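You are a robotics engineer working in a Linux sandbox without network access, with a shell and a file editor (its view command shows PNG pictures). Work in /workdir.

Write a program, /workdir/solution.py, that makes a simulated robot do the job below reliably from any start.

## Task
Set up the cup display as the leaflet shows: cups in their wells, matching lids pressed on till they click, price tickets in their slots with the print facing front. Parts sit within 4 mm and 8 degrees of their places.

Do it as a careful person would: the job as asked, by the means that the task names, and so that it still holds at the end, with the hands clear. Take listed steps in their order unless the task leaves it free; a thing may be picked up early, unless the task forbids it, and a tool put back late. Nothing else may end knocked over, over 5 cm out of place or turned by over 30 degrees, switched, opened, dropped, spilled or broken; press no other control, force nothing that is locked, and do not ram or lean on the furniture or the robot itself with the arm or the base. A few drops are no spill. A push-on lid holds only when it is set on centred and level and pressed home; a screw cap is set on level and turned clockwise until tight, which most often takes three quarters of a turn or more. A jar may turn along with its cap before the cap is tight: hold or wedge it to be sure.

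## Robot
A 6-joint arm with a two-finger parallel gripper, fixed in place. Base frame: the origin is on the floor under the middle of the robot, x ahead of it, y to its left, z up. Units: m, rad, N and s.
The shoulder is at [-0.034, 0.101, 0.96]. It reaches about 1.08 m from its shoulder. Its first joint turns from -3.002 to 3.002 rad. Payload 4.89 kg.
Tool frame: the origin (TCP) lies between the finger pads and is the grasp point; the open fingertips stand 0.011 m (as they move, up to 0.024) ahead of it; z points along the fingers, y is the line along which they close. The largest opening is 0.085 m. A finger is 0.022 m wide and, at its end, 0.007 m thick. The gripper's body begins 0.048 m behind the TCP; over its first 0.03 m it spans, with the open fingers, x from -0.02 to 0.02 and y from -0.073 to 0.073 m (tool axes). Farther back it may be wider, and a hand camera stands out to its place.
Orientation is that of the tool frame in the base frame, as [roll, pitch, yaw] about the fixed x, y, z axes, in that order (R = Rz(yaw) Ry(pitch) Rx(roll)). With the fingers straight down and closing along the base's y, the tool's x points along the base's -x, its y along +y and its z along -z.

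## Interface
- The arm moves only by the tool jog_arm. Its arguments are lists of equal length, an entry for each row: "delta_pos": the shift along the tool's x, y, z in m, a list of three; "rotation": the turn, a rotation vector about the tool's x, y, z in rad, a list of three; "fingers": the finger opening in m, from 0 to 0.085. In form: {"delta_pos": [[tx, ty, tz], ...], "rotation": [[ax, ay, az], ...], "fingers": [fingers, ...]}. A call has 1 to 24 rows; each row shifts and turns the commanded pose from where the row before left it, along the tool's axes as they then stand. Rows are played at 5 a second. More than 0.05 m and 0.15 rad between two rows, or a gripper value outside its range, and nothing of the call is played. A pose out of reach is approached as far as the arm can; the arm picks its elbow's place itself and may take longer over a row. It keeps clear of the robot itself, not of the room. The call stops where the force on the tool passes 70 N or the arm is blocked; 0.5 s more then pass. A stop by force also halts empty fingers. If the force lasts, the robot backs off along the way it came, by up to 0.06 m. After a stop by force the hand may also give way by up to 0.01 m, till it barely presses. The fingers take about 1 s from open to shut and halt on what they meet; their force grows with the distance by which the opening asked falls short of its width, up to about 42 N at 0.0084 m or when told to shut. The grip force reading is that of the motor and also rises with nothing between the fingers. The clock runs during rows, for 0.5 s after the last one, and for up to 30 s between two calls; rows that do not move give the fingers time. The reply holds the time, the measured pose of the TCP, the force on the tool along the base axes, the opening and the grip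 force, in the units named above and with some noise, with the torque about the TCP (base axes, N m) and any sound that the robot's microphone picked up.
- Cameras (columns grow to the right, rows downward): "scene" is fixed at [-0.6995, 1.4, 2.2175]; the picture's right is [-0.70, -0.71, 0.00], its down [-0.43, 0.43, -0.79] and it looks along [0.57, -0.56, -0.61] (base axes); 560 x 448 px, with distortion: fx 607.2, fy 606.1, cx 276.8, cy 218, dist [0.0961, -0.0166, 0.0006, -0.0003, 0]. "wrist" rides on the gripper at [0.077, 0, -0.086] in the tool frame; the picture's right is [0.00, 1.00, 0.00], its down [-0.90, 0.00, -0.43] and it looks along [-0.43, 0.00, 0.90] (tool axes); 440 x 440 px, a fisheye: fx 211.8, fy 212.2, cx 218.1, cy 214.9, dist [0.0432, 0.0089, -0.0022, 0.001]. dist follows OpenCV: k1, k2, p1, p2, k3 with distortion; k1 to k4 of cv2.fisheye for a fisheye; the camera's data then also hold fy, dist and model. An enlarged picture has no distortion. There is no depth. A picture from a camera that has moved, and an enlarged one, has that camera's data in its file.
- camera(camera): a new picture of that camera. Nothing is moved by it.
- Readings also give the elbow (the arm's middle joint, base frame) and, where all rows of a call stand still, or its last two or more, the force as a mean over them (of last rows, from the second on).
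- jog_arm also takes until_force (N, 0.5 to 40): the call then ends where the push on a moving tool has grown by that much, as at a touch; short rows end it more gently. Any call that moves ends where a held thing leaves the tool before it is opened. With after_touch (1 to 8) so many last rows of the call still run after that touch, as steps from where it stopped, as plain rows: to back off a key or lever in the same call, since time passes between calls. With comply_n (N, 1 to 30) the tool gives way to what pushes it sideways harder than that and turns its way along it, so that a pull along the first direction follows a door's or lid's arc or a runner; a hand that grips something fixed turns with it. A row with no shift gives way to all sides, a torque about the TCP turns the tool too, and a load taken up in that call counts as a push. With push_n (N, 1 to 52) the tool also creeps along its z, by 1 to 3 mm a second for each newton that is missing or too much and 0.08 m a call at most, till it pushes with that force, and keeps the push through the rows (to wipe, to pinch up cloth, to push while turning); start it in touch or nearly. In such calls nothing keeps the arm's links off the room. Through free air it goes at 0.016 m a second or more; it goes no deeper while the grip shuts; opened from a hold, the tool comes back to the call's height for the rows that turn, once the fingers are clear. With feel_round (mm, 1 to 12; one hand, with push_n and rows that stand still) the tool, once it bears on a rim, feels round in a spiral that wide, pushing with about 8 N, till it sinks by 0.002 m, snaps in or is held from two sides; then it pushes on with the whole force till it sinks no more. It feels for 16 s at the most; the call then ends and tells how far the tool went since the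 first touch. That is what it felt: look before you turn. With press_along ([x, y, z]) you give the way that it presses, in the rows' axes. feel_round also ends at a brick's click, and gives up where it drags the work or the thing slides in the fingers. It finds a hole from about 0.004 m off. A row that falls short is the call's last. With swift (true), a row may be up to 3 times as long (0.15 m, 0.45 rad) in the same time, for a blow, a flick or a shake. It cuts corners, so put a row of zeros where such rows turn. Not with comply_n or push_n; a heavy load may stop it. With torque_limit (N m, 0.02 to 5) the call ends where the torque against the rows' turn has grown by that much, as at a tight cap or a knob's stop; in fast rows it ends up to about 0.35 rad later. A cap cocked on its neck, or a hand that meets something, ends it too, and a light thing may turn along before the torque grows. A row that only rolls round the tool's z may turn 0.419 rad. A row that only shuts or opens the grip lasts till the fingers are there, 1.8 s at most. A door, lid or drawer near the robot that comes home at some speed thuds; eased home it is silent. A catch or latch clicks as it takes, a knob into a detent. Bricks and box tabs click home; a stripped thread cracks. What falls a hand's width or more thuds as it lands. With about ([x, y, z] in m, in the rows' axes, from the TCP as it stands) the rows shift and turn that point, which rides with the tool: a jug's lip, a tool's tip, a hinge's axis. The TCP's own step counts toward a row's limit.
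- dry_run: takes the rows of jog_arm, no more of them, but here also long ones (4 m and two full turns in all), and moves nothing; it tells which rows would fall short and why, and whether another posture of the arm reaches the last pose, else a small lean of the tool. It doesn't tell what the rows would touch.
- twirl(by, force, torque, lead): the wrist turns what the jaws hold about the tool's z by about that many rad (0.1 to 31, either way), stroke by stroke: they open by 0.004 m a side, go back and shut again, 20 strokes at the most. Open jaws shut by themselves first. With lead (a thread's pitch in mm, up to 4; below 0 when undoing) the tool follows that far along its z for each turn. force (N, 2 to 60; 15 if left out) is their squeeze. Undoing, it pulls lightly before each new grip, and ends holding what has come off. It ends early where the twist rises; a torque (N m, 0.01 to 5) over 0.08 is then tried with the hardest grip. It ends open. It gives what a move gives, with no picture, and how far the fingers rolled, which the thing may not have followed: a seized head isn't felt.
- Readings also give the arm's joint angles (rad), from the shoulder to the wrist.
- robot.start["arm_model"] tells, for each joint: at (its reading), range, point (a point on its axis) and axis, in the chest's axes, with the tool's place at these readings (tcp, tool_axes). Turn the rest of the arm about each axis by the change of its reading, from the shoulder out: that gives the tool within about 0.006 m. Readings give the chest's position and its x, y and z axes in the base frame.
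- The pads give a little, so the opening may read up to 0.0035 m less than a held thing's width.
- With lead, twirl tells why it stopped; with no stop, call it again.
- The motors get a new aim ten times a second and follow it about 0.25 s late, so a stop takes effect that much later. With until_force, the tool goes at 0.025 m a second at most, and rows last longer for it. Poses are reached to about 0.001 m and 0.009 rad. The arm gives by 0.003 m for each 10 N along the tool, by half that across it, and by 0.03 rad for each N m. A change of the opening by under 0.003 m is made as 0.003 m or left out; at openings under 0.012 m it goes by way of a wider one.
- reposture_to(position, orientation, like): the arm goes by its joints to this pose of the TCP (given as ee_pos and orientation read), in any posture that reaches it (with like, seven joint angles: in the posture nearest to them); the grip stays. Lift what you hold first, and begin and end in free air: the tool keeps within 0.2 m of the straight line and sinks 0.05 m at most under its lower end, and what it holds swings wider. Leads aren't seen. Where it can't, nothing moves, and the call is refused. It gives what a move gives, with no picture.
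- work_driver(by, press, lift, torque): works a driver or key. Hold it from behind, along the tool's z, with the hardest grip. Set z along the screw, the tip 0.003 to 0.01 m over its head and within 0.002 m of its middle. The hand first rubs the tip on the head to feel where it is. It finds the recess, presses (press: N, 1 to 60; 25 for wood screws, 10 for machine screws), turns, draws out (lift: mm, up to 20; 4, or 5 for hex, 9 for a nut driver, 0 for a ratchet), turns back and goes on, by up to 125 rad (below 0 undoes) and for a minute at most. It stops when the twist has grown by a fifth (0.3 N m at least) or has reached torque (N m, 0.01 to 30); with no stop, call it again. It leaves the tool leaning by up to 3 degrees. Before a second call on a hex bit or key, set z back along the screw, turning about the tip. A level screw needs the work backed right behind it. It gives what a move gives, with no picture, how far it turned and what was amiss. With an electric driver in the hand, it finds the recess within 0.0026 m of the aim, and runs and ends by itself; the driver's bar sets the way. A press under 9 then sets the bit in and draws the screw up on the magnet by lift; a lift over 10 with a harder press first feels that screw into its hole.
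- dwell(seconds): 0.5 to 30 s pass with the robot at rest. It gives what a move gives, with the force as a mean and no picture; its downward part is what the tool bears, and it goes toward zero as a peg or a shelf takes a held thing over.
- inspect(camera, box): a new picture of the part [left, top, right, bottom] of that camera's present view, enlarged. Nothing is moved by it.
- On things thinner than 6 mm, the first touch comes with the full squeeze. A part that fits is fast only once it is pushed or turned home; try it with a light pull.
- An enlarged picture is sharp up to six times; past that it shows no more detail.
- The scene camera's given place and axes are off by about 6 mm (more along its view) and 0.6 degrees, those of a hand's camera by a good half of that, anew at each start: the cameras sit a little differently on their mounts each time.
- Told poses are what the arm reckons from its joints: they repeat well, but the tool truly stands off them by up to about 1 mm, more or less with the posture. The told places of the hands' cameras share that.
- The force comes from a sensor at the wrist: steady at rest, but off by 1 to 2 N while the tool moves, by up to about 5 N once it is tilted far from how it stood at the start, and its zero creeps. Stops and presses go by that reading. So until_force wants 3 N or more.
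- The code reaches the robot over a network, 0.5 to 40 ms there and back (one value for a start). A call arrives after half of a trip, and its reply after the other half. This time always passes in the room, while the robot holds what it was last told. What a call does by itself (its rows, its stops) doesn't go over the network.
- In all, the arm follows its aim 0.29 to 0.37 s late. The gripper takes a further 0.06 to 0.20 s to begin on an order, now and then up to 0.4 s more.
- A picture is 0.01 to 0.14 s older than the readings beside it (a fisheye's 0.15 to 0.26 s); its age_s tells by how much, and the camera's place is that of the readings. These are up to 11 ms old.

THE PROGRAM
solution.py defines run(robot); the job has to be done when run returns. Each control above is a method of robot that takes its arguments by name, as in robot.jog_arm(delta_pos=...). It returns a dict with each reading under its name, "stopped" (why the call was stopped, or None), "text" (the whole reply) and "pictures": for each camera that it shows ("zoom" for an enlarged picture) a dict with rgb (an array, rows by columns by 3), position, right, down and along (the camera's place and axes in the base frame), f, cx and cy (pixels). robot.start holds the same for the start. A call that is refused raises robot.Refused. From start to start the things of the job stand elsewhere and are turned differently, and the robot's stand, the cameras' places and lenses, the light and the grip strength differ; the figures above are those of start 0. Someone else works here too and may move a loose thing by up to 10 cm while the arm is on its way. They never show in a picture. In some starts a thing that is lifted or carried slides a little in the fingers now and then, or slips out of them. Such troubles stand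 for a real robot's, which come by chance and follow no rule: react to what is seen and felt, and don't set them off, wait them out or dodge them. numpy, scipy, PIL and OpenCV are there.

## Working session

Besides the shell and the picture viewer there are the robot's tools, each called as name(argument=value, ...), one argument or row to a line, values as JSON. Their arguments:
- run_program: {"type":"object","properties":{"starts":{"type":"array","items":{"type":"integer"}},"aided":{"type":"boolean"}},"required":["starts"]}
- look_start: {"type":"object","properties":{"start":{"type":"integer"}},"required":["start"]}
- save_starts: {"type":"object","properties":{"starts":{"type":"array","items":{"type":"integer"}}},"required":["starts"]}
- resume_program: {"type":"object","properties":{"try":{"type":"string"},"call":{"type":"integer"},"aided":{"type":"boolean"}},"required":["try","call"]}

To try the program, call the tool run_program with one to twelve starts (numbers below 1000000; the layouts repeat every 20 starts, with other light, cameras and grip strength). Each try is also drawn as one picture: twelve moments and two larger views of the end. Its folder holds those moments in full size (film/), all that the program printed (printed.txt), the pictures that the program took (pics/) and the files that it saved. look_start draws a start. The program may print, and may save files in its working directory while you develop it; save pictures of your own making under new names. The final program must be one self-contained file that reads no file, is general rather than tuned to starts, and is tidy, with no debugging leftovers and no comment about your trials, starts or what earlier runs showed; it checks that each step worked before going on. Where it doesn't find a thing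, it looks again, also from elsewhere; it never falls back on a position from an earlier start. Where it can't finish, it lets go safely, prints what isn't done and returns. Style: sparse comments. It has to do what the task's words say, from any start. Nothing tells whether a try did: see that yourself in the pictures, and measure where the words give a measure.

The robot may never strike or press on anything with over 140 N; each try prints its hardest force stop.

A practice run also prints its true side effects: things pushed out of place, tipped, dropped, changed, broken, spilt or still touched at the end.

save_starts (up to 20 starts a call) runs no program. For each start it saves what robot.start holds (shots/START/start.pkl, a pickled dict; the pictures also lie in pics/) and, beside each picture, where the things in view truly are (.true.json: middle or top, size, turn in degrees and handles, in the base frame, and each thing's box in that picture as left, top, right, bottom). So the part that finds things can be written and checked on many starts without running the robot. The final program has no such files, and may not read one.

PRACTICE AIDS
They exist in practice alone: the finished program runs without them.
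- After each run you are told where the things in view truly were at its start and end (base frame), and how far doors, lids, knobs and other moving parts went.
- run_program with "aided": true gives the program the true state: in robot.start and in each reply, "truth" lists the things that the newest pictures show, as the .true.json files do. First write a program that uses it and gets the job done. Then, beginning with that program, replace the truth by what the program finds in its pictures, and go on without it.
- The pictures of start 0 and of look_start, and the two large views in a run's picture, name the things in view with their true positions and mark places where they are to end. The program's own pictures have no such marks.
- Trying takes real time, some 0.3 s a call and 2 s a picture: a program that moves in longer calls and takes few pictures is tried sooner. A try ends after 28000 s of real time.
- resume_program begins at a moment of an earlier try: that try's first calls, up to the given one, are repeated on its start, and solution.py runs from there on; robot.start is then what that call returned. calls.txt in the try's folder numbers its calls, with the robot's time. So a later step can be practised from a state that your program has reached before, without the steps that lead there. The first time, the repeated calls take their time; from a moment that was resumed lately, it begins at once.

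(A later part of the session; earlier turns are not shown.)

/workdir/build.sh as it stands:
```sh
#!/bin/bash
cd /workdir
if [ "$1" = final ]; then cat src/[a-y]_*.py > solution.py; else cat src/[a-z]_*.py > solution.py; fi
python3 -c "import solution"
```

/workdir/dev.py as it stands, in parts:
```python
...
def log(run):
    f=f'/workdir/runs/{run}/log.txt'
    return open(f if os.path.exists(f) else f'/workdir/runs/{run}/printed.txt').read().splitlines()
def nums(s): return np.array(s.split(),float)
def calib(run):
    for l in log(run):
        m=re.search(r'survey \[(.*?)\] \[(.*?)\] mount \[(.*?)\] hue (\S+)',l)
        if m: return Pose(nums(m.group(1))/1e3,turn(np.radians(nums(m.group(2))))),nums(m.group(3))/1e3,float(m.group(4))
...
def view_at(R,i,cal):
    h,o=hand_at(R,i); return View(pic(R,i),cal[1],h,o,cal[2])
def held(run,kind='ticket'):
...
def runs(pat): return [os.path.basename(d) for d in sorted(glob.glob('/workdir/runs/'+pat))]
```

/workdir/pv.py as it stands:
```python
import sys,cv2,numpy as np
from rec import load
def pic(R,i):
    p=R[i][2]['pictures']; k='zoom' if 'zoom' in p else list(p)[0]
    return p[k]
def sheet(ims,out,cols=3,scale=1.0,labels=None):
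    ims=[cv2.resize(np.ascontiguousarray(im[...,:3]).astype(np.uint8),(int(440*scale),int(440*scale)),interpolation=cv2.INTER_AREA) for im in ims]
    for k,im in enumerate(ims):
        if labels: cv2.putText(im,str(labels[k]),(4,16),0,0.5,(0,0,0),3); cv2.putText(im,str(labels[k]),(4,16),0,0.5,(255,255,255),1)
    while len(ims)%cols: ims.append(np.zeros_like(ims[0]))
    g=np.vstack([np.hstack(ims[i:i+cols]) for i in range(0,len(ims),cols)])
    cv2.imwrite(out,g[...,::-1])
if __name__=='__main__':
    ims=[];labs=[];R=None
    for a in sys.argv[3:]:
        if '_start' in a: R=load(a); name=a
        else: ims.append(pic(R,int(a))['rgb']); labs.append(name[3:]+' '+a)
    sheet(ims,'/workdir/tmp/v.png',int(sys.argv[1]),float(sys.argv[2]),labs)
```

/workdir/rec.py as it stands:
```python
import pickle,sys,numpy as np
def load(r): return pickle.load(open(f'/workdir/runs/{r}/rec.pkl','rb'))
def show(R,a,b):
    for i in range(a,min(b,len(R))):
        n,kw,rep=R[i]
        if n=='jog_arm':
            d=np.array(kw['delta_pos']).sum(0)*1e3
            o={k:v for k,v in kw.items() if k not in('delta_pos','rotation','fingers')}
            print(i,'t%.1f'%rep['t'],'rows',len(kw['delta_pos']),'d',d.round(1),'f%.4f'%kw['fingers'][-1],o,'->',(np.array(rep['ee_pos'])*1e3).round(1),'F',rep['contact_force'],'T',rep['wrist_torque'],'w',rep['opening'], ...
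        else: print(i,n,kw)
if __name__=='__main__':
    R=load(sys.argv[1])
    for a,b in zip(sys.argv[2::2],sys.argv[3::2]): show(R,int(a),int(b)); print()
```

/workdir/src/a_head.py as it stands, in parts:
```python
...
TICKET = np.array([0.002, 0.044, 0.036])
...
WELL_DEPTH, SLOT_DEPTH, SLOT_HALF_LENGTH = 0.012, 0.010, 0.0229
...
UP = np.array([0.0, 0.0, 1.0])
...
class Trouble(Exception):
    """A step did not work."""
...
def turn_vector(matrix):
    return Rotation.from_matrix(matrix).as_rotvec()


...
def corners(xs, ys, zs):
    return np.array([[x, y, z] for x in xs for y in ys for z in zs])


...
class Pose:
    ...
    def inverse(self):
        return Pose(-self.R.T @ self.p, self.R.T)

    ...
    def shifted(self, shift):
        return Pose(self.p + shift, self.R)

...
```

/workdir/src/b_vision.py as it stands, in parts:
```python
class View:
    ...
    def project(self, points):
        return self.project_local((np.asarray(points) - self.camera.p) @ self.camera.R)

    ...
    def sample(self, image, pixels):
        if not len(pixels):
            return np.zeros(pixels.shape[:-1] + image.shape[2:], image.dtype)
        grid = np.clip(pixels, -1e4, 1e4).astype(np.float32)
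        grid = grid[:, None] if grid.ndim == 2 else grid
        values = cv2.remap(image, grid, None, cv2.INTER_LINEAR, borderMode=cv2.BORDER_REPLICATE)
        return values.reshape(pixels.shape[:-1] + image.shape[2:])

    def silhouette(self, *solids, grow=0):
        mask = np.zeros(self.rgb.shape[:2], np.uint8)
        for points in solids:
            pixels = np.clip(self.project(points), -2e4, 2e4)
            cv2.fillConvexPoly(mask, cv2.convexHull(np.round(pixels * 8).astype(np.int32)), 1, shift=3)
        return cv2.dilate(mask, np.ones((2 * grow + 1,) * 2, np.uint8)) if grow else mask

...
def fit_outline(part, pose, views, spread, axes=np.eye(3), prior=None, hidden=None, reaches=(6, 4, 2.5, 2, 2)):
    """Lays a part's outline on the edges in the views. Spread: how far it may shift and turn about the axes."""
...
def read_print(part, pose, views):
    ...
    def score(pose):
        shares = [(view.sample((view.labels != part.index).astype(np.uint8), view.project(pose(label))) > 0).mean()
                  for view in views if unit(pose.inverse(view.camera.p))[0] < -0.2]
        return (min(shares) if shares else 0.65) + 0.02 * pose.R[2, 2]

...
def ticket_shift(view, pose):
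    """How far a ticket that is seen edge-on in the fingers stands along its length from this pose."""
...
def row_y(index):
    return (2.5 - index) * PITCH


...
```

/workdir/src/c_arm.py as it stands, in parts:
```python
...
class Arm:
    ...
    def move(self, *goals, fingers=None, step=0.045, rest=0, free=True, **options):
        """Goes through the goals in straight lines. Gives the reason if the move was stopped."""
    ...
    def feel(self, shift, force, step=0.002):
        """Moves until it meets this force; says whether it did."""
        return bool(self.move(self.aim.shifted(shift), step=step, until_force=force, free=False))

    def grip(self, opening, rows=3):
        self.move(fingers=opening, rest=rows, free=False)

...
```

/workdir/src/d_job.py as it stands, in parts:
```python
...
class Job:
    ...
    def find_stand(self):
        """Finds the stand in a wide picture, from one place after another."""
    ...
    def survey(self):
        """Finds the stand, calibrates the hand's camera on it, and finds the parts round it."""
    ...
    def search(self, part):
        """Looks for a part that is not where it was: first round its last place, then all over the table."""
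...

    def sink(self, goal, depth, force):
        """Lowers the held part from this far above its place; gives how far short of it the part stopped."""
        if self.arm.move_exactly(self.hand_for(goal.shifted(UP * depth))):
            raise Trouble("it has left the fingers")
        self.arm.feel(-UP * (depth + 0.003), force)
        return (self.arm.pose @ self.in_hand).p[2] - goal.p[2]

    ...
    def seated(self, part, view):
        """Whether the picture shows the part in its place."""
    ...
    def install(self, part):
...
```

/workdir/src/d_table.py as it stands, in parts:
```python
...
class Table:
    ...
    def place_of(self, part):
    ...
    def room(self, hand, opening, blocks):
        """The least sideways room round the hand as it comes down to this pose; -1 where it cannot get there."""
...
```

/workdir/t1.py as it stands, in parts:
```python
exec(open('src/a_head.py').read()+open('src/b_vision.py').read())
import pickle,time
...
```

View /workdir/tmp/v.png

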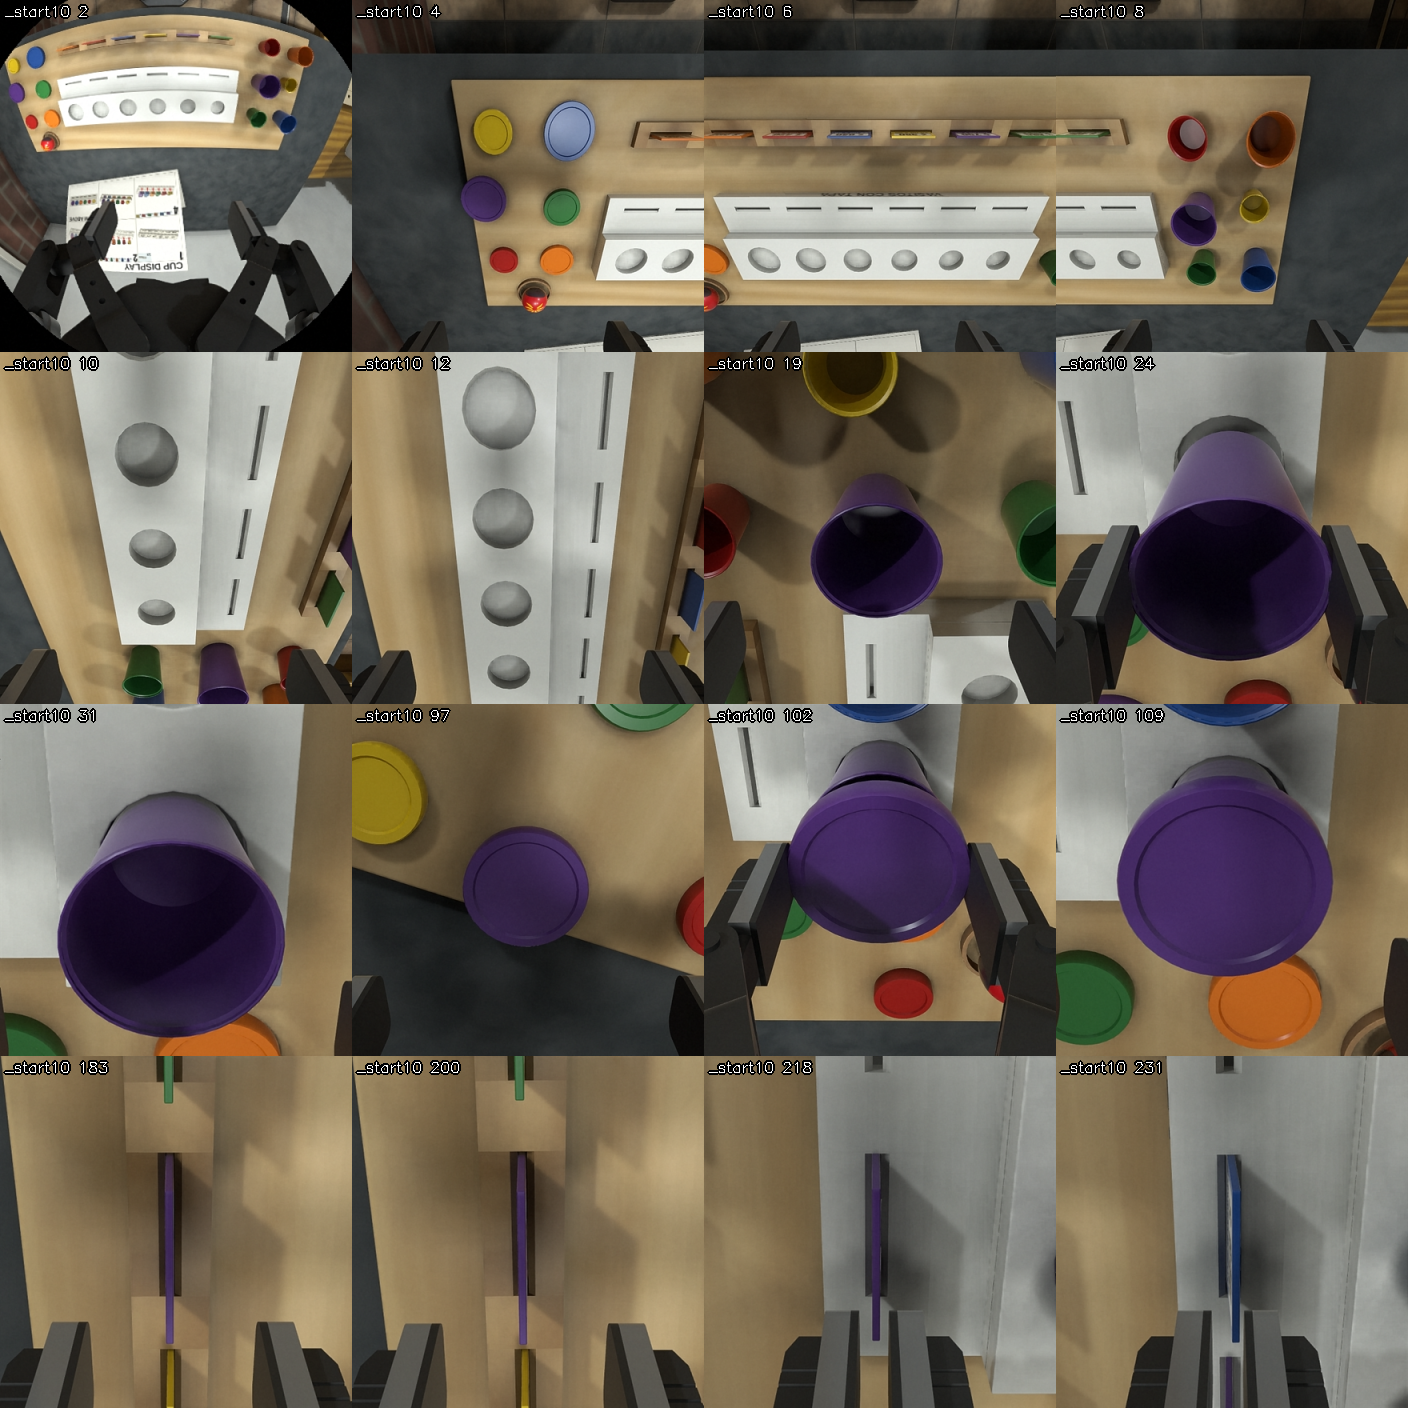

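```bash
cd /workdir && python3 - <<'E'
import json,glob,collections
c=collections.Counter()
for f in sorted(glob.glob('shots/*/pics/*scene.true.json')+glob.glob('shots/*/*scene.true.json')):
    d=json.load(open(f))
    if not c: print(f, str(d)[:900])
    things=d if isinstance(d,list) else d.get('things',d)
    for t in things:
        if 'ticket' in str(t.get('name')): c[t.get('turn')]+=1
    c['n']+=1
print(c)
E
cat t6.py | head -60; sed -n 77,100p runs/009_start10/printed.txt | cut -c1-200
```

```text
shots/0/pics/000_scene.true.json {'time_s': 0.0, 'things': [{'name': 'yellow cup', 'centre': [0.555, 0.49, 0.749], 'size': [0.037, 0.037, 0.034], 'yaw': -90.0, 'tilt': 0, 'foot_top_z': [0.732, 0.766], 'box': [208, 271, 219, 285]}, {'name': 'red cup', 'centre': [0.47, 0.407, 0.752], 'size': [0.04, 0.04, 0.039], 'yaw': -90.0, 'tilt': 0, 'foot_top_z': [0.732, 0.771], 'box': [243, 270, 255, 285]}, {'name': 'green cup', 'centre': [0.626, 0.389, 0.754], 'size': [0.044, 0.044, 0.044], 'yaw': 16.0, 'tilt': 0, 'foot_top_z': [0.732, 0.776], 'box': [217, 246, 229, 262]}, {'name': 'orange cup', 'centre': [0.468, 0.481, 0.757], 'size': [0.048, 0.048, 0.05], 'yaw': -63.0, 'tilt': 0, 'foot_top_z': [0.732, 0.782], 'box': [226, 278, 240, 298]}, {'name': 'blue cup', 'centre': [0.64, 0.49, 0.76], 'size': [0.051, 0.051, 0.055], 'yaw': -90.0, 'tilt': 0, 'foot_top_z': [0.732, 0.787], 'box': [190, 254, 205, 275]}, {'name': 'purple cup', 'cent
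Counter({None: 120, 'n': 20})
from dev import *
from scipy.signal import find_peaks
import itertools
def fit_held_ticket(view, part, pose, dbg=None):
    """A held ticket shows the hand's camera only two narrow sides; the three corners along them give its pose."""
    pose = fit_outline(part, pose, [view], (7e-4, 1e-5, 1e-5, 1e-5, 0.008, 0.003), pose.R).pose
    eye = pose.inverse(view.camera.p)
    side, (width, height) = np.sign(eye[1]), TICKET[1:]

    def along_sides(t):
        return np.stack([0 * t, side * (width / 2 - np.maximum(t - height, 0)), np.minimum(t, height) - height / 2], -1)

    def bearing(points):
        return np.arctan2(points[..., 1] - eye[1], eye[2] - points[..., 2])

    t = np.arange(-0.02, height + width + 0.02, 0.0002)
    strip = view.sample(view.rgb, view.project(pose(along_sides(t)[:, None] + corners((-6e-4, -3e-4, 0, 3e-4, 6e-4), [0], [0]))))
    profile = np.log(strip.mean(1) + 15)
    slope = gaussian_filter1d(profile, 2.5, axis=0, order=1) - gaussian_filter1d(profile, 8, axis=0, order=1)
    step = np.linalg.norm(slope, axis=1)
    tint = profile - profile.mean(1, keepdims=True)
    own = tint[abs(t - height / 2) < 0.004].mean(0)
    alike = gaussian_filter1d(np.clip(tint @ own / (own @ own), 0, 1), 3)
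    peaks = find_peaks(step)[0]
    before, after = alike[np.maximum(peaks - 8, 0)], alike[np.minimum(peaks + 8, len(t) - 1)]
    ends = np.array([0, height, height + width])
    strengths = (step[peaks] * np.clip(after - before, 0, 1) * (abs(t[peaks]) < 0.018),
                 step[peaks] * (np.minimum(before, after) > 0.6) * (abs(t[peaks] - height) < 0.014) * 3,
                 step[peaks] * (slope[peaks].sum(1) > 0) * (abs(t[peaks] - height - width) < 0.016))
    choices = [[(peaks[i], min(strength[i] / 0.02, 1)) for i in np.argsort(-strength)[:3] if strength[i] > 0.002] + [(0, 0)]
               for strength in strengths]
    tips, spread = along_sides(ends), np.array([0.003, 0.003, 0.1])

    def moved(x):
        R = turn([x[2], 0, 0])
        return Pose(np.r_[0, x[:2]] + UP * height / 2 - R @ UP * height / 2, R)

    best, best_score = None, -np.inf
    for choice in itertools.product(*choices):
        at, strength = np.transpose(choice)
        seen = bearing(along_sides(t[at.astype(int)]))
        result = least_squares(lambda x: np.r_[(bearing(moved(x)(tips)) - seen) * (strength > 0) / 0.001, x / spread], np.zeros(3), x_scale=spread)
        score = 12 * np.sqrt(strength).sum() - np.sqrt(2*result.cost) * 2
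        if score > best_score:
            best, best_score, info = result.x, score, (np.where(strength>0,(t[at.astype(int)] - ends) * 1e3,np.nan), strength)
    if dbg is not None: dbg += [best * [1e3, 1e3, 57.3], *info]
    return pose @ moved(best)
if __name__=='__main__':
    import time
    for k,run in enumerate(runs('00[89]_*')):
        R=load(run); cal=calib(run); out=[]
        for i,part,ih in held(run)[:6]:
            v=view_at(R,i,cal); d=[]; t0=time.time()
            fit_held_ticket(v,part,v.hand@ih,d)
            flag=abs(d[0]).max()>1.6 or d[2].min()<0.6
            out.append(('\n    %d %s x%s t%s s%s\n'%(i,part.name[0],d[0].round(1),d[1].round(1),d[2].round(1))) if flag else str(d[0].round(1)))
        print(run[4:],' '.join(out).replace('\n \n','\n'))
    print(time.time()-t0)
  [205 330s] weigh_grip w 0.0019 sup [0.95, 0.54] change [-0.02  0.68  0.4 ] [ 0.2  0.3 -0. ]
  [209 334s] sink short 6.9 off [-0.05  0.09] F [-0.1, 0.1, 0.1]
  [211 336s] weigh_grip w 0.0019 sup [0.81, 0.81] change [-0.17  0.34  0.04] [-0.1  0.2 -0. ]
  [215 342s] sink short -0.7 off [ 0.55 -0.18] F [0.0, -0.1, 0.5]
  [218 345s] seated purple ticket True sup 0.98 [ 0.24  0.2  -0.3 ] [ 0.1 -0.1  0.3]
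  [221 349s] confirm blue ticket True sup 0.88 [467.28 -50.15 753.21] [0.1 0.1 0.1]
  [224 354s] pick blue ticket w 0.0019 f 32 yaw -90 in_hand [-0.22  0.   33.69] [127.2 127.2   0.1]
  [226 357s] weigh_grip w 0.0019 sup [0.95, 0.52] change [-0.17  0.62  0.84] [ 0.1  0.3 -0. ]
  [228 360s] sink short -0.6 off [ 0.54 -0.5 ] F [-0.1, -0.1, 0.9]
  [231 364s] seated blue ticket False sup 0.39 [-0.38 -0.38  0.11] [ 0.   2.3 -0.1]
blue ticket: it does not sit in its place
  [236 374s] confirm blue ticket False sup 0.35 [ 549.87 -119.88  756.41] [ 0.1  3.8 -0.2]
  [236 374s] confirm blue ticket True sup 0.81 [ 552.15 -119.8   753.37] [ 0.   2.8 -0.1]
  [239 380s] pick blue ticket w 0.0019 f 32 yaw -90 in_hand [-0.43  0.   33.32] [-127.2 -127.2    0.1]
  [241 381s] weigh_grip w 0.0019 sup [0.77, 0.46] change [-0.12  0.63 -0.62] [ 0.4  0.5 -0. ]
  [243 384s] sink short 6.8 off [-0.18 -0.62] F [-0.2, -1.2, -0.4]
  [245 385s] weigh_grip w 0.0019 sup [0.82, 0.64] change [ 0.36  0.18 -0.99] [-0.2 -0.2 -0. ]
  [247 388s] sink short 7.7 off [-0.3  -0.65] F [-0.5, -0.8, -0.1]
  [249 389s] weigh_grip w 0.0019 sup [0.82, 0.74] change [ 0.35  0.15 -0.68] [-0.1  0.1 -0. ]
  [253 395s] sink short -0.4 off [ 0.14 -0.64] F [-0.2, 0.0, 1.0]
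  [256 399s] seated blue ticket True sup 1.00 [ 0.15 -0.04 -0.29] [ 0.2  0.2 -0.2]
  [259 402s] confirm orange ticket True sup 1.00 [ 467.22 -180.59  753.19] [ 0.1  0.3 -0.1]
  [262 407s] pick orange ticket w 0.0019 f 31 yaw -90 in_hand [ 0.38  0.   33.91] [-127.2 -127.2    0.2]
  [264 410s] weigh_grip w 0.0019 sup [0.78, 0.91] change [-0.55  0.52  2.1 ] [ 0.5  0.4 -0. ]
```

```bash
cd /workdir && python3 - <<'E'
import json,glob,collections
c=collections.Counter()
for f in sorted(glob.glob('shots/*/pics/*scene.true.json')):
    d=json.load(open(f))
    for t in d['things']:
        if 'ticket' in t['name']: c[(t['yaw'],t['tilt'])]+=1
        elif t['name'].split()[-1] not in('cup','lid'): c[t['name']]+=1
        elif t['tilt']: c['tilted '+t['name']]+=1
print(c)
E
python3 pv.py 4 0.8 009_start10 205 211 226 241 245 249 264 279; python3 rec.py 009_start10 203 216 239 256
```

```text
Counter({(-90.0, 0): 120})
203 t325.8 rows 4 d [0. 0. 0.] f0.0000 {} -> [467.   79.2 787.1] F [-0.1, 0.0, 0.1] T [0.02, -0.02, 0.02] w 0.0019 31.4  
204 t329.5 rows 15 d [-266.6   84.7  -27.8] f0.0000 {} -> [ 550.7 -187.1  814.8] F [-0.1, 0.5, 0.4] T [-0.05, -0.01, 0.01] w 0.0019 32.0  
205 inspect {'camera': 'wrist', 'box': [142, 165, 292, 315]}
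206 t330.6 rows 2 d [ 0.3 -0.6 10.8] f0.0000 {} -> [ 551.1 -187.1  804.8] F [-0.4, -0.1, 0.3] T [0.03, -0.05, 0.02] w 0.0019 31.6  
207 t331.7 rows 2 d [ 0.2 -0.8  0. ] f0.0000 {} -> [ 549.5 -186.7  803.7] F [-0.1, 0.1, 0.4] T [0.01, -0.02, 0.03] w 0.0019 31.8  
208 t332.8 rows 2 d [-0.1  0.5 -0. ] f0.0000 {} -> [ 549.5 -186.7  803.7] F [-0.1, -0.3, 0.6] T [0.05, -0.01, 0.02] w 0.0019 30.9  
209 t334.4 rows 8 d [ 0.  0. 16.] f0.0000 {'until_force': 4} -> [ 550.2 -186.7  797.6] F [-0.1, 0.1, 0.1] T [0.01, -0.02, 0.02] w 0.0019 31.0 stopped in row 6: the force on the tool changed by as much a 
210 t335.9 rows 4 d [ -0.    0.  -11.1] f0.0000 {} -> [ 549.9 -187.   809.2] F [-0.3, -0.1, -0.5] T [0.02, -0.04, 0.01] w 0.0019 31.6  
211 inspect {'camera': 'wrist', 'box': [143, 164, 293, 315]}
212 t337.0 rows 2 d [ 0.3 -0.2  5.5] f0.0000 {} -> [ 550.2 -187.   803.3] F [-0.4, 0.1, 0.3] T [0.0, -0.04, 0.03] w 0.0019 31.5  
213 t338.1 rows 2 d [ 0.4 -0.2 -0. ] f0.0000 {} -> [ 549.6 -186.   803.4] F [-0.2, 0.1, 0.4] T [0.0, -0.02, 0.02] w 0.0019 32.0  
214 t339.2 rows 2 d [-0.4  0.2  0. ] f0.0000 {} -> [ 550.1 -186.6  803.4] F [-0.2, 0.1, 0.3] T [0.01, -0.02, 0.0] w 0.0019 31.1  
215 t341.6 rows 8 d [ 0. -0. 16.] f0.0000 {'until_force': 4} -> [ 550.4 -186.8  790. ] F [0.0, -0.1, 0.5] T [0.02, -0.02, 0.02] w 0.0019 31.3 stopped in row 8: the force on the tool changed by as much a 

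239 t379.5 rows 4 d [0. 0. 0.] f0.0000 {} -> [ 552.2 -119.3  786.7] F [-3.5, 0.0, 0.8] T [0.01, 0.09, 0.08] w 0.0019 31.9  
240 t380.8 rows 3 d [  1.5  -2.1 -26.6] f0.0000 {} -> [ 551.6 -118.3  813.5] F [-0.5, 0.0, -0.7] T [0.01, -0.06, 0.02] w 0.0019 31.4  
241 inspect {'camera': 'wrist', 'box': [142, 166, 292, 317]}
242 t382.0 rows 2 d [ 0.4 -0.9 11.6] f0.0000 {} -> [ 550. -118.  802.] F [-0.2, -0.1, 0.4] T [0.03, -0.03, 0.01] w 0.0019 31.7  
243 t383.7 rows 8 d [ 0.1 -0.1 16. ] f0.0000 {'until_force': 4} -> [ 550.  -118.4  795.9] F [-0.2, -1.2, -0.4] T [-0.05, -0.03, 0.02] w 0.0019 31.1 stopped in row 6: the force on the tool changed by as much a 
244 t385.2 rows 4 d [ -0.1   0.1 -11.2] f0.0000 {} -> [ 549.7 -117.8  807.4] F [0.0, 0.0, -0.3] T [0.01, 0.0, 0.0] w 0.0019 31.1  
245 inspect {'camera': 'wrist', 'box': [142, 166, 294, 317]}
246 t386.3 rows 2 d [-0.4 -0.1  6.3] f0.0000 {} -> [ 549.8 -118.   801.4] F [-0.3, 0.0, 0.1] T [0.0, -0.05, 0.02] w 0.0019 31.7  
247 t387.9 rows 8 d [ 0.1 -0.  16. ] f0.0000 {'until_force': 4} -> [ 549.7 -118.8  795.8] F [-0.5, -0.8, -0.1] T [-0.02, -0.06, 0.02] w 0.0019 31.4 stopped in row 5: the force on the tool changed by as much a 
248 t389.4 rows 4 d [ -0.1   0.  -10.3] f0.0000 {} -> [ 549.6 -118.6  806. ] F [-0.1, 0.0, -0.1] T [0.01, -0.01, 0.02] w 0.0019 31.5  
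249 inspect {'camera': 'wrist', 'box': [142, 166, 294, 318]}
250 t390.5 rows 2 d [-0.2  0.4  5.6] f0.0000 {} -> [ 549.8 -118.4  801.1] F [-0.2, 0.0, 0.4] T [0.01, -0.03, 0.01] w 0.0019 31.6  
251 t391.6 rows 2 d [-0.2  0.5  0. ] f0.0000 {} -> [ 551.  -118.4  801.1] F [-0.5, -0.1, 0.0] T [0.03, -0.07, 0.02] w 0.0019 31.5  
252 t392.7 rows 2 d [-0.2 -0.5  0. ] f0.0000 {} -> [ 550.2 -119.1  801.1] F [-0.2, 0.2, 0.5] T [-0.04, -0.02, 0.02] w 0.0019 31.6  
253 t395.1 rows 8 d [ 0.1 -0.  16. ] f0.0000 {'until_force': 4} -> [ 550.5 -119.2  787. ] F [-0.2, 0.0, 1.0] T [0.01, -0.04, 0.01] w 0.0019 31.4 stopped in row 8: the force on the tool changed by as much a 
254 t397.1 rows 3 d [0. 0. 0.] f0.0065 {} -> [ 550.5 -119.1  786.9] F [-0.4, -0.1, 0.2] T [0.02, -0.06, 0.02] w 0.0061 0.1  
255 t399.0 rows 6 d [ -0.3   0.  -40. ] f0.0065 {} -> [ 550.1 -119.   827.1] F [-0.4, -0.1, -0.1] T [0.02, -0.04, 0.01] w 0.0061 0.1  
```

View /workdir/tmp/v.png

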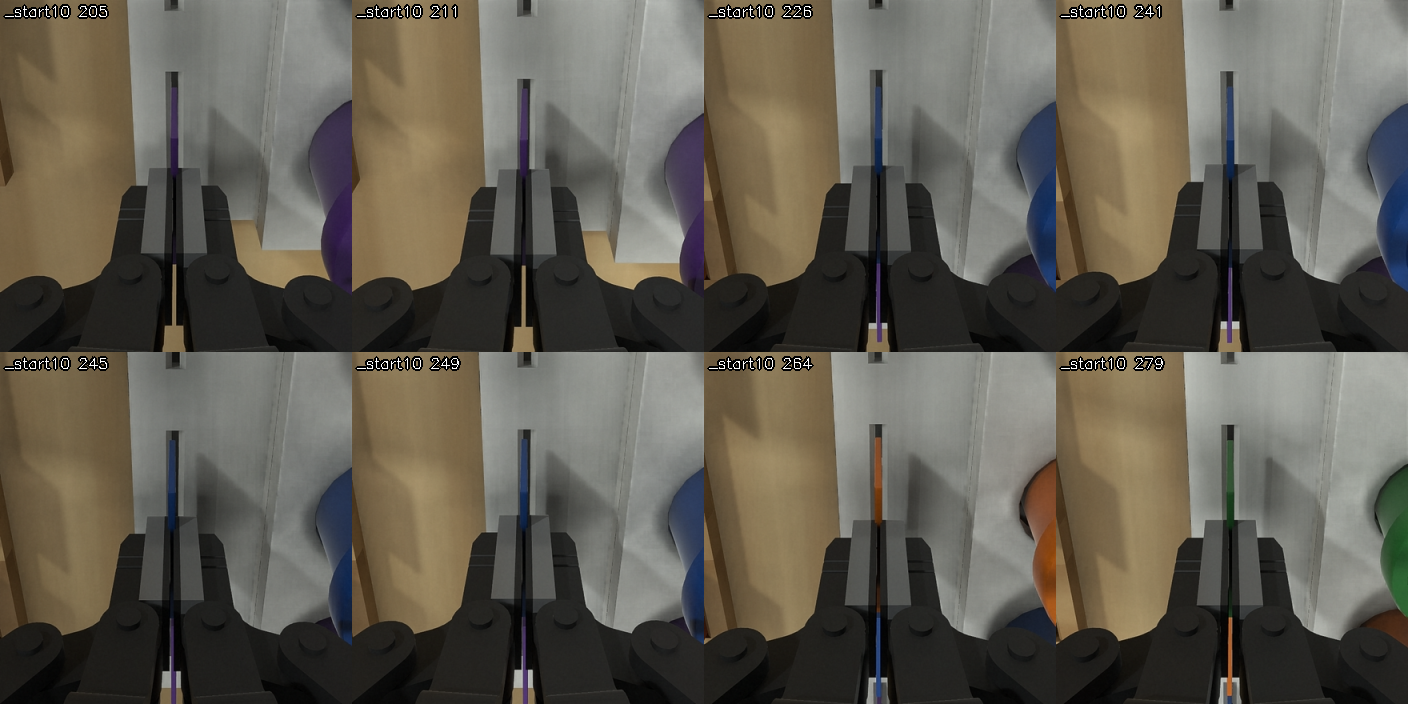

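```bash
cd /workdir && python3 - <<'E'
from dev import *
for run in runs('00[89]_*'):
    out=[];kind=None
    for l in log(run):
        m=re.search(r'pick (\w+) (\w+)',l)
        if m:
            kind=m.group(2)
            if kind=='ticket': out.append('| '+m.group(1)[0])
        m=re.search(r'sink short (\S+) off \[(.*?)\]',l)
        if m and kind=='ticket':
            o=nums(m.group(2)); out.append('%.0f(%.1f,%.1f)'%(float(m.group(1)),*o))
    print(run[4:],' '.join(out)[:520])
E
cat runs/011_start1/printed.txt | cut -c1-150
```

```text
start1 | p -1(0.4,-0.3) | b -0(0.3,-0.5) | o -1(-0.1,-0.0) | g -1(0.2,0.1) | r -1(0.4,-0.7) | y
start2 | p -1(0.5,-0.1) | b -1(0.1,-0.5) | o -0(0.6,-0.8) | g -1(0.6,0.0) | r -0(0.4,-0.0) | y -1(-0.1,-0.2)
start10 | p | p 7(-0.1,0.1) -1(0.6,-0.2) | b -1(0.5,-0.5) | b 7(-0.2,-0.6) 8(-0.3,-0.7) -0(0.1,-0.6) | o -1(0.1,0.2) | g 6(0.2,0.2) 6(0.5,0.1) 4(0.4,-0.2) 6(0.8,-0.7) 6(0.2,-0.1) 6(-0.1,-0.1) -2(0.8,-0.3) | g | r | r | y | y -1(0.2,-0.3)
start11 | p 0(-0.6,0.2) | b 0(0.5,-0.1) | o -3(0.2,-0.9) | o 1(-0.3,0.3) | g 2(-0.6,-0.2) | r 3(-0.6,-0.2) 3(0.8,0.1) | y 2(1.3,0.2)
start12 | p -1(0.5,-0.2) | b -1(0.6,0.2) | o -1(-0.0,0.6) | g -1(-0.4,0.1) | r -1(0.2,-0.2) | y -1(0.8,-0.1) | y -2(0.4,0.1)
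start13 | p -1(0.6,-0.2) | b -0(0.2,-0.2) | o 7(-0.2,-0.4) -1(0.6,-0.4) | g 7(-0.1,0.0) -1(0.4,0.2) | r -0(0.3,-0.1) | y -1(1.0,0.5)
start15 | p 9(0.4,0.3) 9(-0.2,0.2) 8(0.4,-0.7) 9(0.1,-0.4) 9(-0.3,-1.0) -1(-0.0,-0.1) | b 8(-0.1,-0.4) -0(0.0,-0.1) | o -0(0.3,-0.5) | g -0(0.0,-0.4) | r -0(0.0,-0.2) | y -0(-0.3,0.4)
start3 | p -1(0.4,-0.4) | b -1(0.2,-0.6) | o -1(0.4,-0.1) | g -1(0.4,0.1) | r -1(0.3,0.0) | y -0(0.9,-0.4)
start4 | p -1(0.8,-0.1) | b -1(0.2,-0.2) | o -0(0.2,0.1) | g -0(0.8,-0.0) | g 5(-0.5,-0.1) -1(0.1,-0.0) | r -1(0.8,0.4) | y -0(0.2,0.1)
start5 | p -1(0.1,-0.4) | b -1(0.1,-0.5) | o -1(0.3,-0.5) | g -1(0.1,-0.4) | r -1(-0.1,0.1) | y -0(-0.1,-0.1)
start6 | p -1(0.0,0.1) | b 9(-0.1,0.6) 12(0.0,0.2) 15(0.2,-0.5) 25(-0.3,-0.7) 19(1.0,-1.2) 24(0.4,-1.1) 21(0.4,0.2) 23(0.9,-0.6) 20(0.5,-0.2) 22(-0.2,-0.3) | o 13(0.6,-0.3) 9(-0.2,0.5) 9(1.2,0.0) 9(0.2,-0.5) 9(-0.1,-0.1) 9(0.2,0.1) 9(-0.4,-0.2) 9(-0.3,0.3) 9(-0.3,0.2) 9(-0.1,-0.2) | g 9(0.0,0.4) | r 9(-0.1,0.1) 9(-0.2,-0.7) 9(0.5,-0.2) 10(0.7,-0.1) 9(0.3,0.4) 9(0.3,0.5) 9(0.1,0.0) 9(0.2,0.4) 9(-0.0,0.3) 9(0.2,0.4) | y | y
start7 | p -1(0.6,-0.8) | b -1(-0.0,-0.2) | o -1(0.1,0.2) | g -1(-0.4,0.2) | r -0(0.1,-0.2) | y 7(0.6,0.0) -0(0.1,-0.6)
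start8 | p 14(0.1,-0.4) 20(0.0,-1.4) 15(-1.8,-1.0) 24(-0.2,-1.6) 23(0.6,-0.3) 24(1.4,-0.7) | b 8(0.1,-0.6) | b 15(0.2,-0.4) 20(0.4,-1.7) 17(-1.0,-1.3) 20(-0.3,-1.6) 19(0.2,0.7) 21(-0.6,-0.9) | o 18(-0.2,-1.3) 16(0.4,0.1) 18(0.6,0.3) 19(0.1,-1.1) | o | g | r | y | y 9(0.4,-0.3) 9(0.1,-0.4)
start9 | p 7(-0.2,-0.5) 13(0.2,0.1) 17(0.3,-0.6) 19(-0.9,-0.4) 19(0.1,-0.2) 26(0.8,-0.7) 18(1.2,-1.1) 18(0.8,-0.2) | p | b | b 11(-0.0,-0.1) 11(-0.1,0.1) 10(-0.7,0.1) 10(0.4,-0.0) 11(0.2,0.3) 10(0.2,0.1) 11(0.3,0.4) 10(0.1,-0.3) 11(0.4,-0.3) 11(0.2,-0.0) | o 9(0.2,-0.2) 9(-0.0,-0.1) 9(0.1,0.5) 9(0.1,-0.2) 8(0.1,-0.2) 9(-0.2,-0.7) 9(-0.2,0.1) 8(-0.3,-0.3) 9(0.3,-0.7) 9(0.2,0.3) | g | r
 [600.2 179.3 756.5] [-0.2, -0.3, 0.1] 0.0542 0.0  
touch [600.2 179.3 752. ] [0.7, -0.5, 0.6] 0.0542 0.5 stopped in row 8: the force on the tool changed by 
 [600.2 179.1 752.9] [0.6, -0.4, 0.1] 0.0542 0.1  
0.048 [600.2 179.1 753. ] [0.4, -0.6, 0.3] 0.0483 0.2  
0.0435 [600.3 179.3 753.6] [-0.2, -0.4, 2.4] 0.0441 0.8  
0.04 [600.4 179.3 753.7] [0.0, -0.6, 2.8] 0.0441 10.3  
0.036 [600.4 179.3 753.8] [-0.1, -0.5, 2.8] 0.0441 20.3  
0.0 [600.4 179.3 753.8] [0.2, -0.6, 2.7] 0.0441 20.3  
 [600.3 179.3 772.8] [0.0, -0.5, -0.5] 0.0441 19.9  
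 [600.2 179.3 753. ] [0.2, -0.2, 0.4] 0.0549 0.2  
```

```bash
cd /workdir && python3 - <<'E'
def sub(f,a,b,n=1):
    s=open(f).read(); assert s.count(a)>=1,(f,a); open(f,'w').write(s.replace(a,b) if n==0 else s.replace(a,b,n))
def between(f,a,b,new):
    s=open(f).read(); i=s.index(a); j=s.index(b,i); open(f,'w').write(s[:i]+new+s[j:])
J='src/f_job.py';V='src/b_vision.py'
between(J,'    def square_up(','    def sink(','''    def square_up(self, part):
        """Stands a ticket that has slid in the fingers on the tier before its slot, and grips it afresh."""
        arm, table = self.arm, self.table
        part.in_hand = self.grasp.in_hand
        standing = table.place_of(part).shifted(table.stand.R @ [-0.009, 0, SLOT_DEPTH])
        hand = standing @ part.in_hand.inverse
        self.carry(part, standing.shifted(UP * 0.016))
        if not arm.feel(-UP * 0.026, 3):
            raise Trouble("it meets nothing")
        arm.move(hand.shifted(UP * max(arm.aim.p[2] - hand.p[2] - 0.004, 0)), fingers=self.grasp.slack, rest=2, free=False)
        arm.move(hand, step=0.002, until_force=4)
        arm.grip(self.grasp.tight)

''')
sub(J,'self.square_up(part, table.place_of(part))','self.square_up(part)')
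sub(J,'''            if not arm.feel(-UP * (depth + 0.006), force):
                raise Trouble("it meets nothing")
''','''            if not arm.feel(-UP * (depth + 0.006), force):
                if part.kind == "lid":
                    self.table.cups[part.index].forget()
                raise Trouble("it meets nothing")
''')
between(J,'    def complete(','    def review(','''    def pending(self, parts):
        return [part for part in reversed(parts) if not part.placed and self.failures[part] < 6
                and (part.kind != "lid" or self.table.cups[part.index].placed)]

    def complete(self, parts):
        """Works through the parts in rounds, so that one that is hemmed in waits for the others to make room."""
        while self.pending(parts):
            for part in self.pending(parts):
                try:
                    self.install(part, 0.002 if self.failures[part] < 3 else -0.002)
                except Trouble as trouble:
                    print(f"{part.name}: {trouble}")
                    self.failures[part] += 1
                    self.free_hand()

''')
between(J,'    def review(','    def withdraw(','''    def review(self):
        """Looks the display over from the front, and forgets what is no longer in place."""
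        table = self.table
        for pair in ((0, 1), (2, 3), (4, 5)):
            middle = np.mean([row_y(i) for i in pair])
            view = self.scout.front_view(middle, 0.09)
            if not self.scout.sees_stand(view):
                self.scout.find_stand()
                view = self.scout.front_view(middle, 0.09)
            for part in table.lids + table.tickets:
                if part.index in pair and part.placed and not self.scout.seated(part, view):
                    part.forget()

    def work(self):
        table = self.table
        self.scout.survey()
        for reviews_left in (2, 1, 0):
            for parts in (table.cups, table.lids, table.tickets):
                self.complete(parts)
            if reviews_left:
                self.review()
            if not self.pending(table.parts):
                break

''')
sub(J,'''        self.grasp = None
''','''        self.grasp = None
        self.failures = Counter()
''')
sub('src/a_head.py','from contextlib','from collections import Counter\nfrom contextlib')
sub(V,'if shares else 0.65','if shares else 0.5')
sub('src/z_debug.py',"lambda s, r, pre, F, p, g: 'w %.4f' % s.arm.opening","lambda s, r, pre, F, p: 'w %.4f' % s.arm.opening")
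sub('src/e_scout.py','\n\nclass Scout','class Scout')
sub('src/f_job.py','\n\n# By kind','# By kind')
for f in ('d_table','e_scout'):
    s=open(f'src/{f}.py').read().rstrip('\n')+'\n\n\n'; open(f'src/{f}.py','w').write(s)
E
cat > t7.py <<'E'
from dev import *
def ts2(view, pose):
    eye = pose.inverse(view.camera.p)
    end = np.sign(eye[1]) * TICKET[1] / 2
    heights = np.arange(0.017, -0.05, -0.0002)
    strips = view.sample(view.rgb, view.project(pose(corners((-0.003, -0.0004, 0, 0.0004, 0.003), [end], heights))))
    tint = np.log(gaussian_filter1d(strips.reshape(5, -1, 3), 1.5, axis=1) + 15)
    tint -= tint.mean(2, keepdims=True)
    tint = tint[1:4].mean(0) - np.median(tint[[0, 4]], axis=(0, 1))
    own = np.median(tint[:30], axis=0)
    beyond = np.flatnonzero(tint @ own < 0.45 * own @ own)
    if np.linalg.norm(own) < 0.08 or not len(beyond) or beyond[0] < 20:
        return None
    return eye[1] + (end - eye[1]) * (eye[2] + TICKET[2] / 2) / (eye[2] - heights[beyond[0]]) - end
for run in runs('00[89]_*'):
    R=load(run); cal=calib(run); out=[]
    for i,part,ih in held(run)[:7]:
        v=view_at(R,i,cal); p=v.hand@ih
        gap = v.silhouette(p(corners((-0.0012, 0.0012), (-0.05, 0.05), (-0.02, 0.03))))
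        pose = fit_outline(part, p, [v], (7e-4, 1e-5, 1e-5, 1e-5, 0.008, 0.003), p.R, hidden=[v.hand_mask & ~gap]).pose
        f=lambda x:'None' if x is None else '%.1f'%(x*1e3)
        out.append('%s%d %s/%s'%(part.name[0],i,f(ticket_shift(v,pose)),f(ts2(v,pose))))
    print(run[4:],' | '.join(out))
E
./build.sh && python3 t7.py
```

```text
start1 p196 0.1/0.1 | b209 -0.2/-0.3 | o224 0.0/-0.1 | g237 0.2/0.2 | r250 -0.1/-0.1
start2 p197 None/None | b210 -0.9/-0.9 | o224 0.1/-0.0 | g245 0.1/0.2 | r258 None/None | y272 0.7/0.6
start10 p205 0.4/None | b226 0.2/0.2 | b241 -0.2/-0.2 | o264 0.5/0.4 | g279 None/None | g324 -0.4/-0.4 | r335 0.0/-0.0
start11 p196 -0.3/-0.3 | b210 -0.2/-0.2 | o223 -4.6/-4.7 | o240 0.1/0.2 | g253 -0.2/-0.2 | r268 -0.2/-0.1 | y285 0.3/0.3
start12 p188 -0.5/-0.5 | b201 -0.7/-0.8 | o216 -0.1/-0.2 | g229 0.1/0.1 | r244 0.3/0.2 | y257 0.3/0.2 | y274 0.2/0.1
start13 p195 0.2/0.2 | b209 0.1/-0.0 | o222 -0.2/-0.3 | g240 0.2/0.1 | r259 0.2/0.2 | y272 0.6/0.6
start15 p195 -0.1/-0.1 | b233 0.1/-0.0 | o250 -0.1/-0.2 | g263 -0.2/-0.2 | r276 0.3/0.3 | y289 0.3/0.3
start3 p216 -0.2/-0.3 | b229 0.2/0.1 | o242 0.1/0.1 | g255 0.1/-0.0 | r269 0.0/-0.1 | y282 0.2/0.1
start4 p192 0.2/0.1 | b205 0.2/0.1 | o220 0.0/-0.0 | g234 0.2/0.2 | g250 0.0/-0.1 | r269 0.2/0.2 | y282 -0.5/-0.5
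start5 p194 -0.5/-0.5 | b209 -0.4/-0.5 | o222 -0.1/-0.2 | g235 0.2/0.2 | r248 0.0/-0.1 | y261 0.2/0.1
start6 p195 -0.3/-0.4 | b208 1.4/1.1 | o303 0.4/0.4 | g405 -0.6/-0.6 | r457 -0.8/-0.9 | y551 -0.6/-0.5
start7 p194 -0.8/-0.8 | b209 0.9/0.8 | o222 0.2/0.1 | g235 -0.3/-0.3 | r251 0.2/0.1 | y264 -0.6/-0.6
start8 p195 -0.1/-0.2 | b270 0.1/0.1 | b289 -0.2/-0.2 | o337 -4.3/-4.3 | o373 -4.4/-11.4 | g384 -0.7/-0.8 | r431 0.1/-0.0
start9 p203 0.1/0.1 | p263 None/-8.6 | b276 0.3/0.3 | b296 -0.5/-0.6 | o353 -0.4/-0.5 | g438 -0.2/-0.2 | r477 0.5/0.4
```

```bash
cd /workdir && python3 - <<'E'
from dev import *
ims=[];labs=[]
for run,i in (('008_start2',197),('008_start2',258),('009_start10',205),('009_start10',279),('009_start11',223),('009_start8',373),('009_start9',263),('009_start6',208),('009_start8',195),('009_start9',203)):
    im=pic(load(run),i)['rgb']; ims.append(cv2.resize(np.ascontiguousarray(im[50:270,110:330]),(440,440),interpolation=cv2.INTER_CUBIC)); labs.append(run[4:]+' %d'%i)
sheet(ims,'tmp/v.png',5,0.7,labs)
E
```

```text
(no output)
```

View /workdir/tmp/v.png

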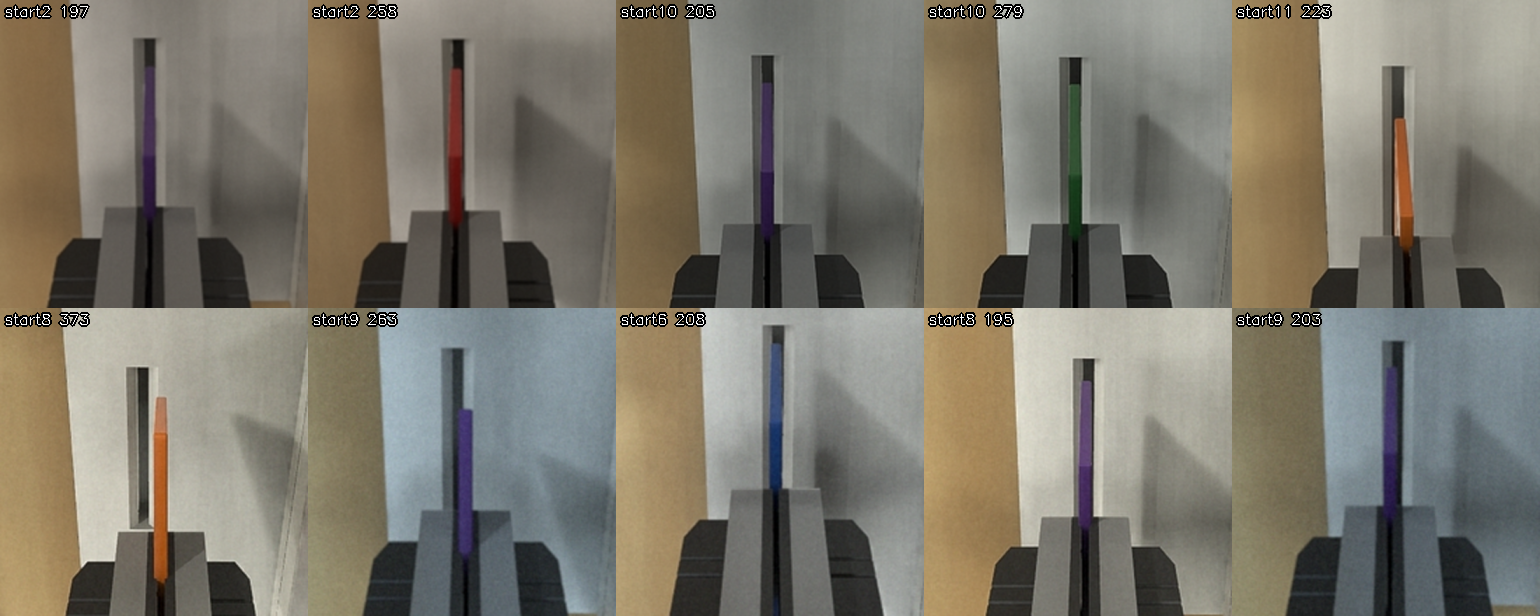

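```bash
cd /workdir && cat > t8.py <<'E'
from dev import *
for run,k in (('008_start2',197),('008_start2',258),('009_start10',205),('009_start10',279),('009_start10',226)):
    R=load(run); cal=calib(run)
    i,part,ih=[h for h in held(run) if h[0]==k][0]
    view=v=view_at(R,i,cal); p=v.hand@ih
    gap = v.silhouette(p(corners((-0.0012, 0.0012), (-0.05, 0.05), (-0.02, 0.03))))
    f = fit_outline(part, p, [v], (7e-4, 1e-5, 1e-5, 1e-5, 0.008, 0.003), p.R, hidden=[v.hand_mask & ~gap]); pose=f.pose
    eye = pose.inverse(view.camera.p); end = np.sign(eye[1]) * TICKET[1] / 2
    print(run,k,f.support,p.inverse(pose.p)*1e3,np.degrees(turn_vector(p.R.T@pose.R)),eye*1e3)
    for h in (0.015,0,-0.015):
        print('  ',view.sample(view.rgb,view.project(pose(corners(np.arange(-6,6.1)*0.0005,[end],[h]))))[:,1].astype(int))
E
python3 t8.py
```

```text
008_start2 197 0.32142857142857145 [-0.62  0.   -0.  ] [-0.    0.1   0.02] [  3.2   76.82 120.64]
   [146 144 139 136 134 129  82  80  70  48  49  49 107]
   [146 145 141 141 137  96  90  89  65  49  48  50 116]
   [141 140 139 137  95  91  87  83  57  49  49  56 119]
008_start2 258 0.26582278481012656 [-0.89  0.   -0.  ] [-0.    0.09  0.02] [  3.47  75.27 120.56]
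   [123 122 123 123 122 121 121  75  71  44  44  44  48]
   [125 126 126 125 125 126  84  77  66  45  45  46  40]
   [132 132 133 130 127  88  81  78  64  49  47  48  32]
009_start10 205 0.3875 [-0.65  0.   -0.  ] [ 0.   -0.06 -0.01] [  2.19  77.99 122.05]
   [132 129 127 125 115  77  77  56  47  46  44 117 122]
   [133 130 132 134  80  85  83  46  48  46  42 112 123]
   [129 129 132  81  83  79  80  44  48  47  38 109 123]
009_start10 279 0.3424657534246575 [-1.22 -0.    0.  ] [0.   0.1  0.04] [  2.31  78.62 121.7 ]
   [125 126 124 122 124 105  76  76  85  82  82  77 127]
   [128 127 126 124 127  76  77  75  82  81  78  70 136]
   [139 137 136 139  78  84  80  92  81  83  79  73 106]
009_start10 226 0.7534246575342466 [ 0.64  0.   -0.  ] [-0.    0.02  0.01] [  0.75  78.33 121.37]
   [120 118  70  69  71  59  59  59  95 124 123 109 101]
   [134  92  88  88  58  57  57  52  80 126 130 134 120]
   [104  86  87  94  55  59  56  54  50 128 130 138 129]
```

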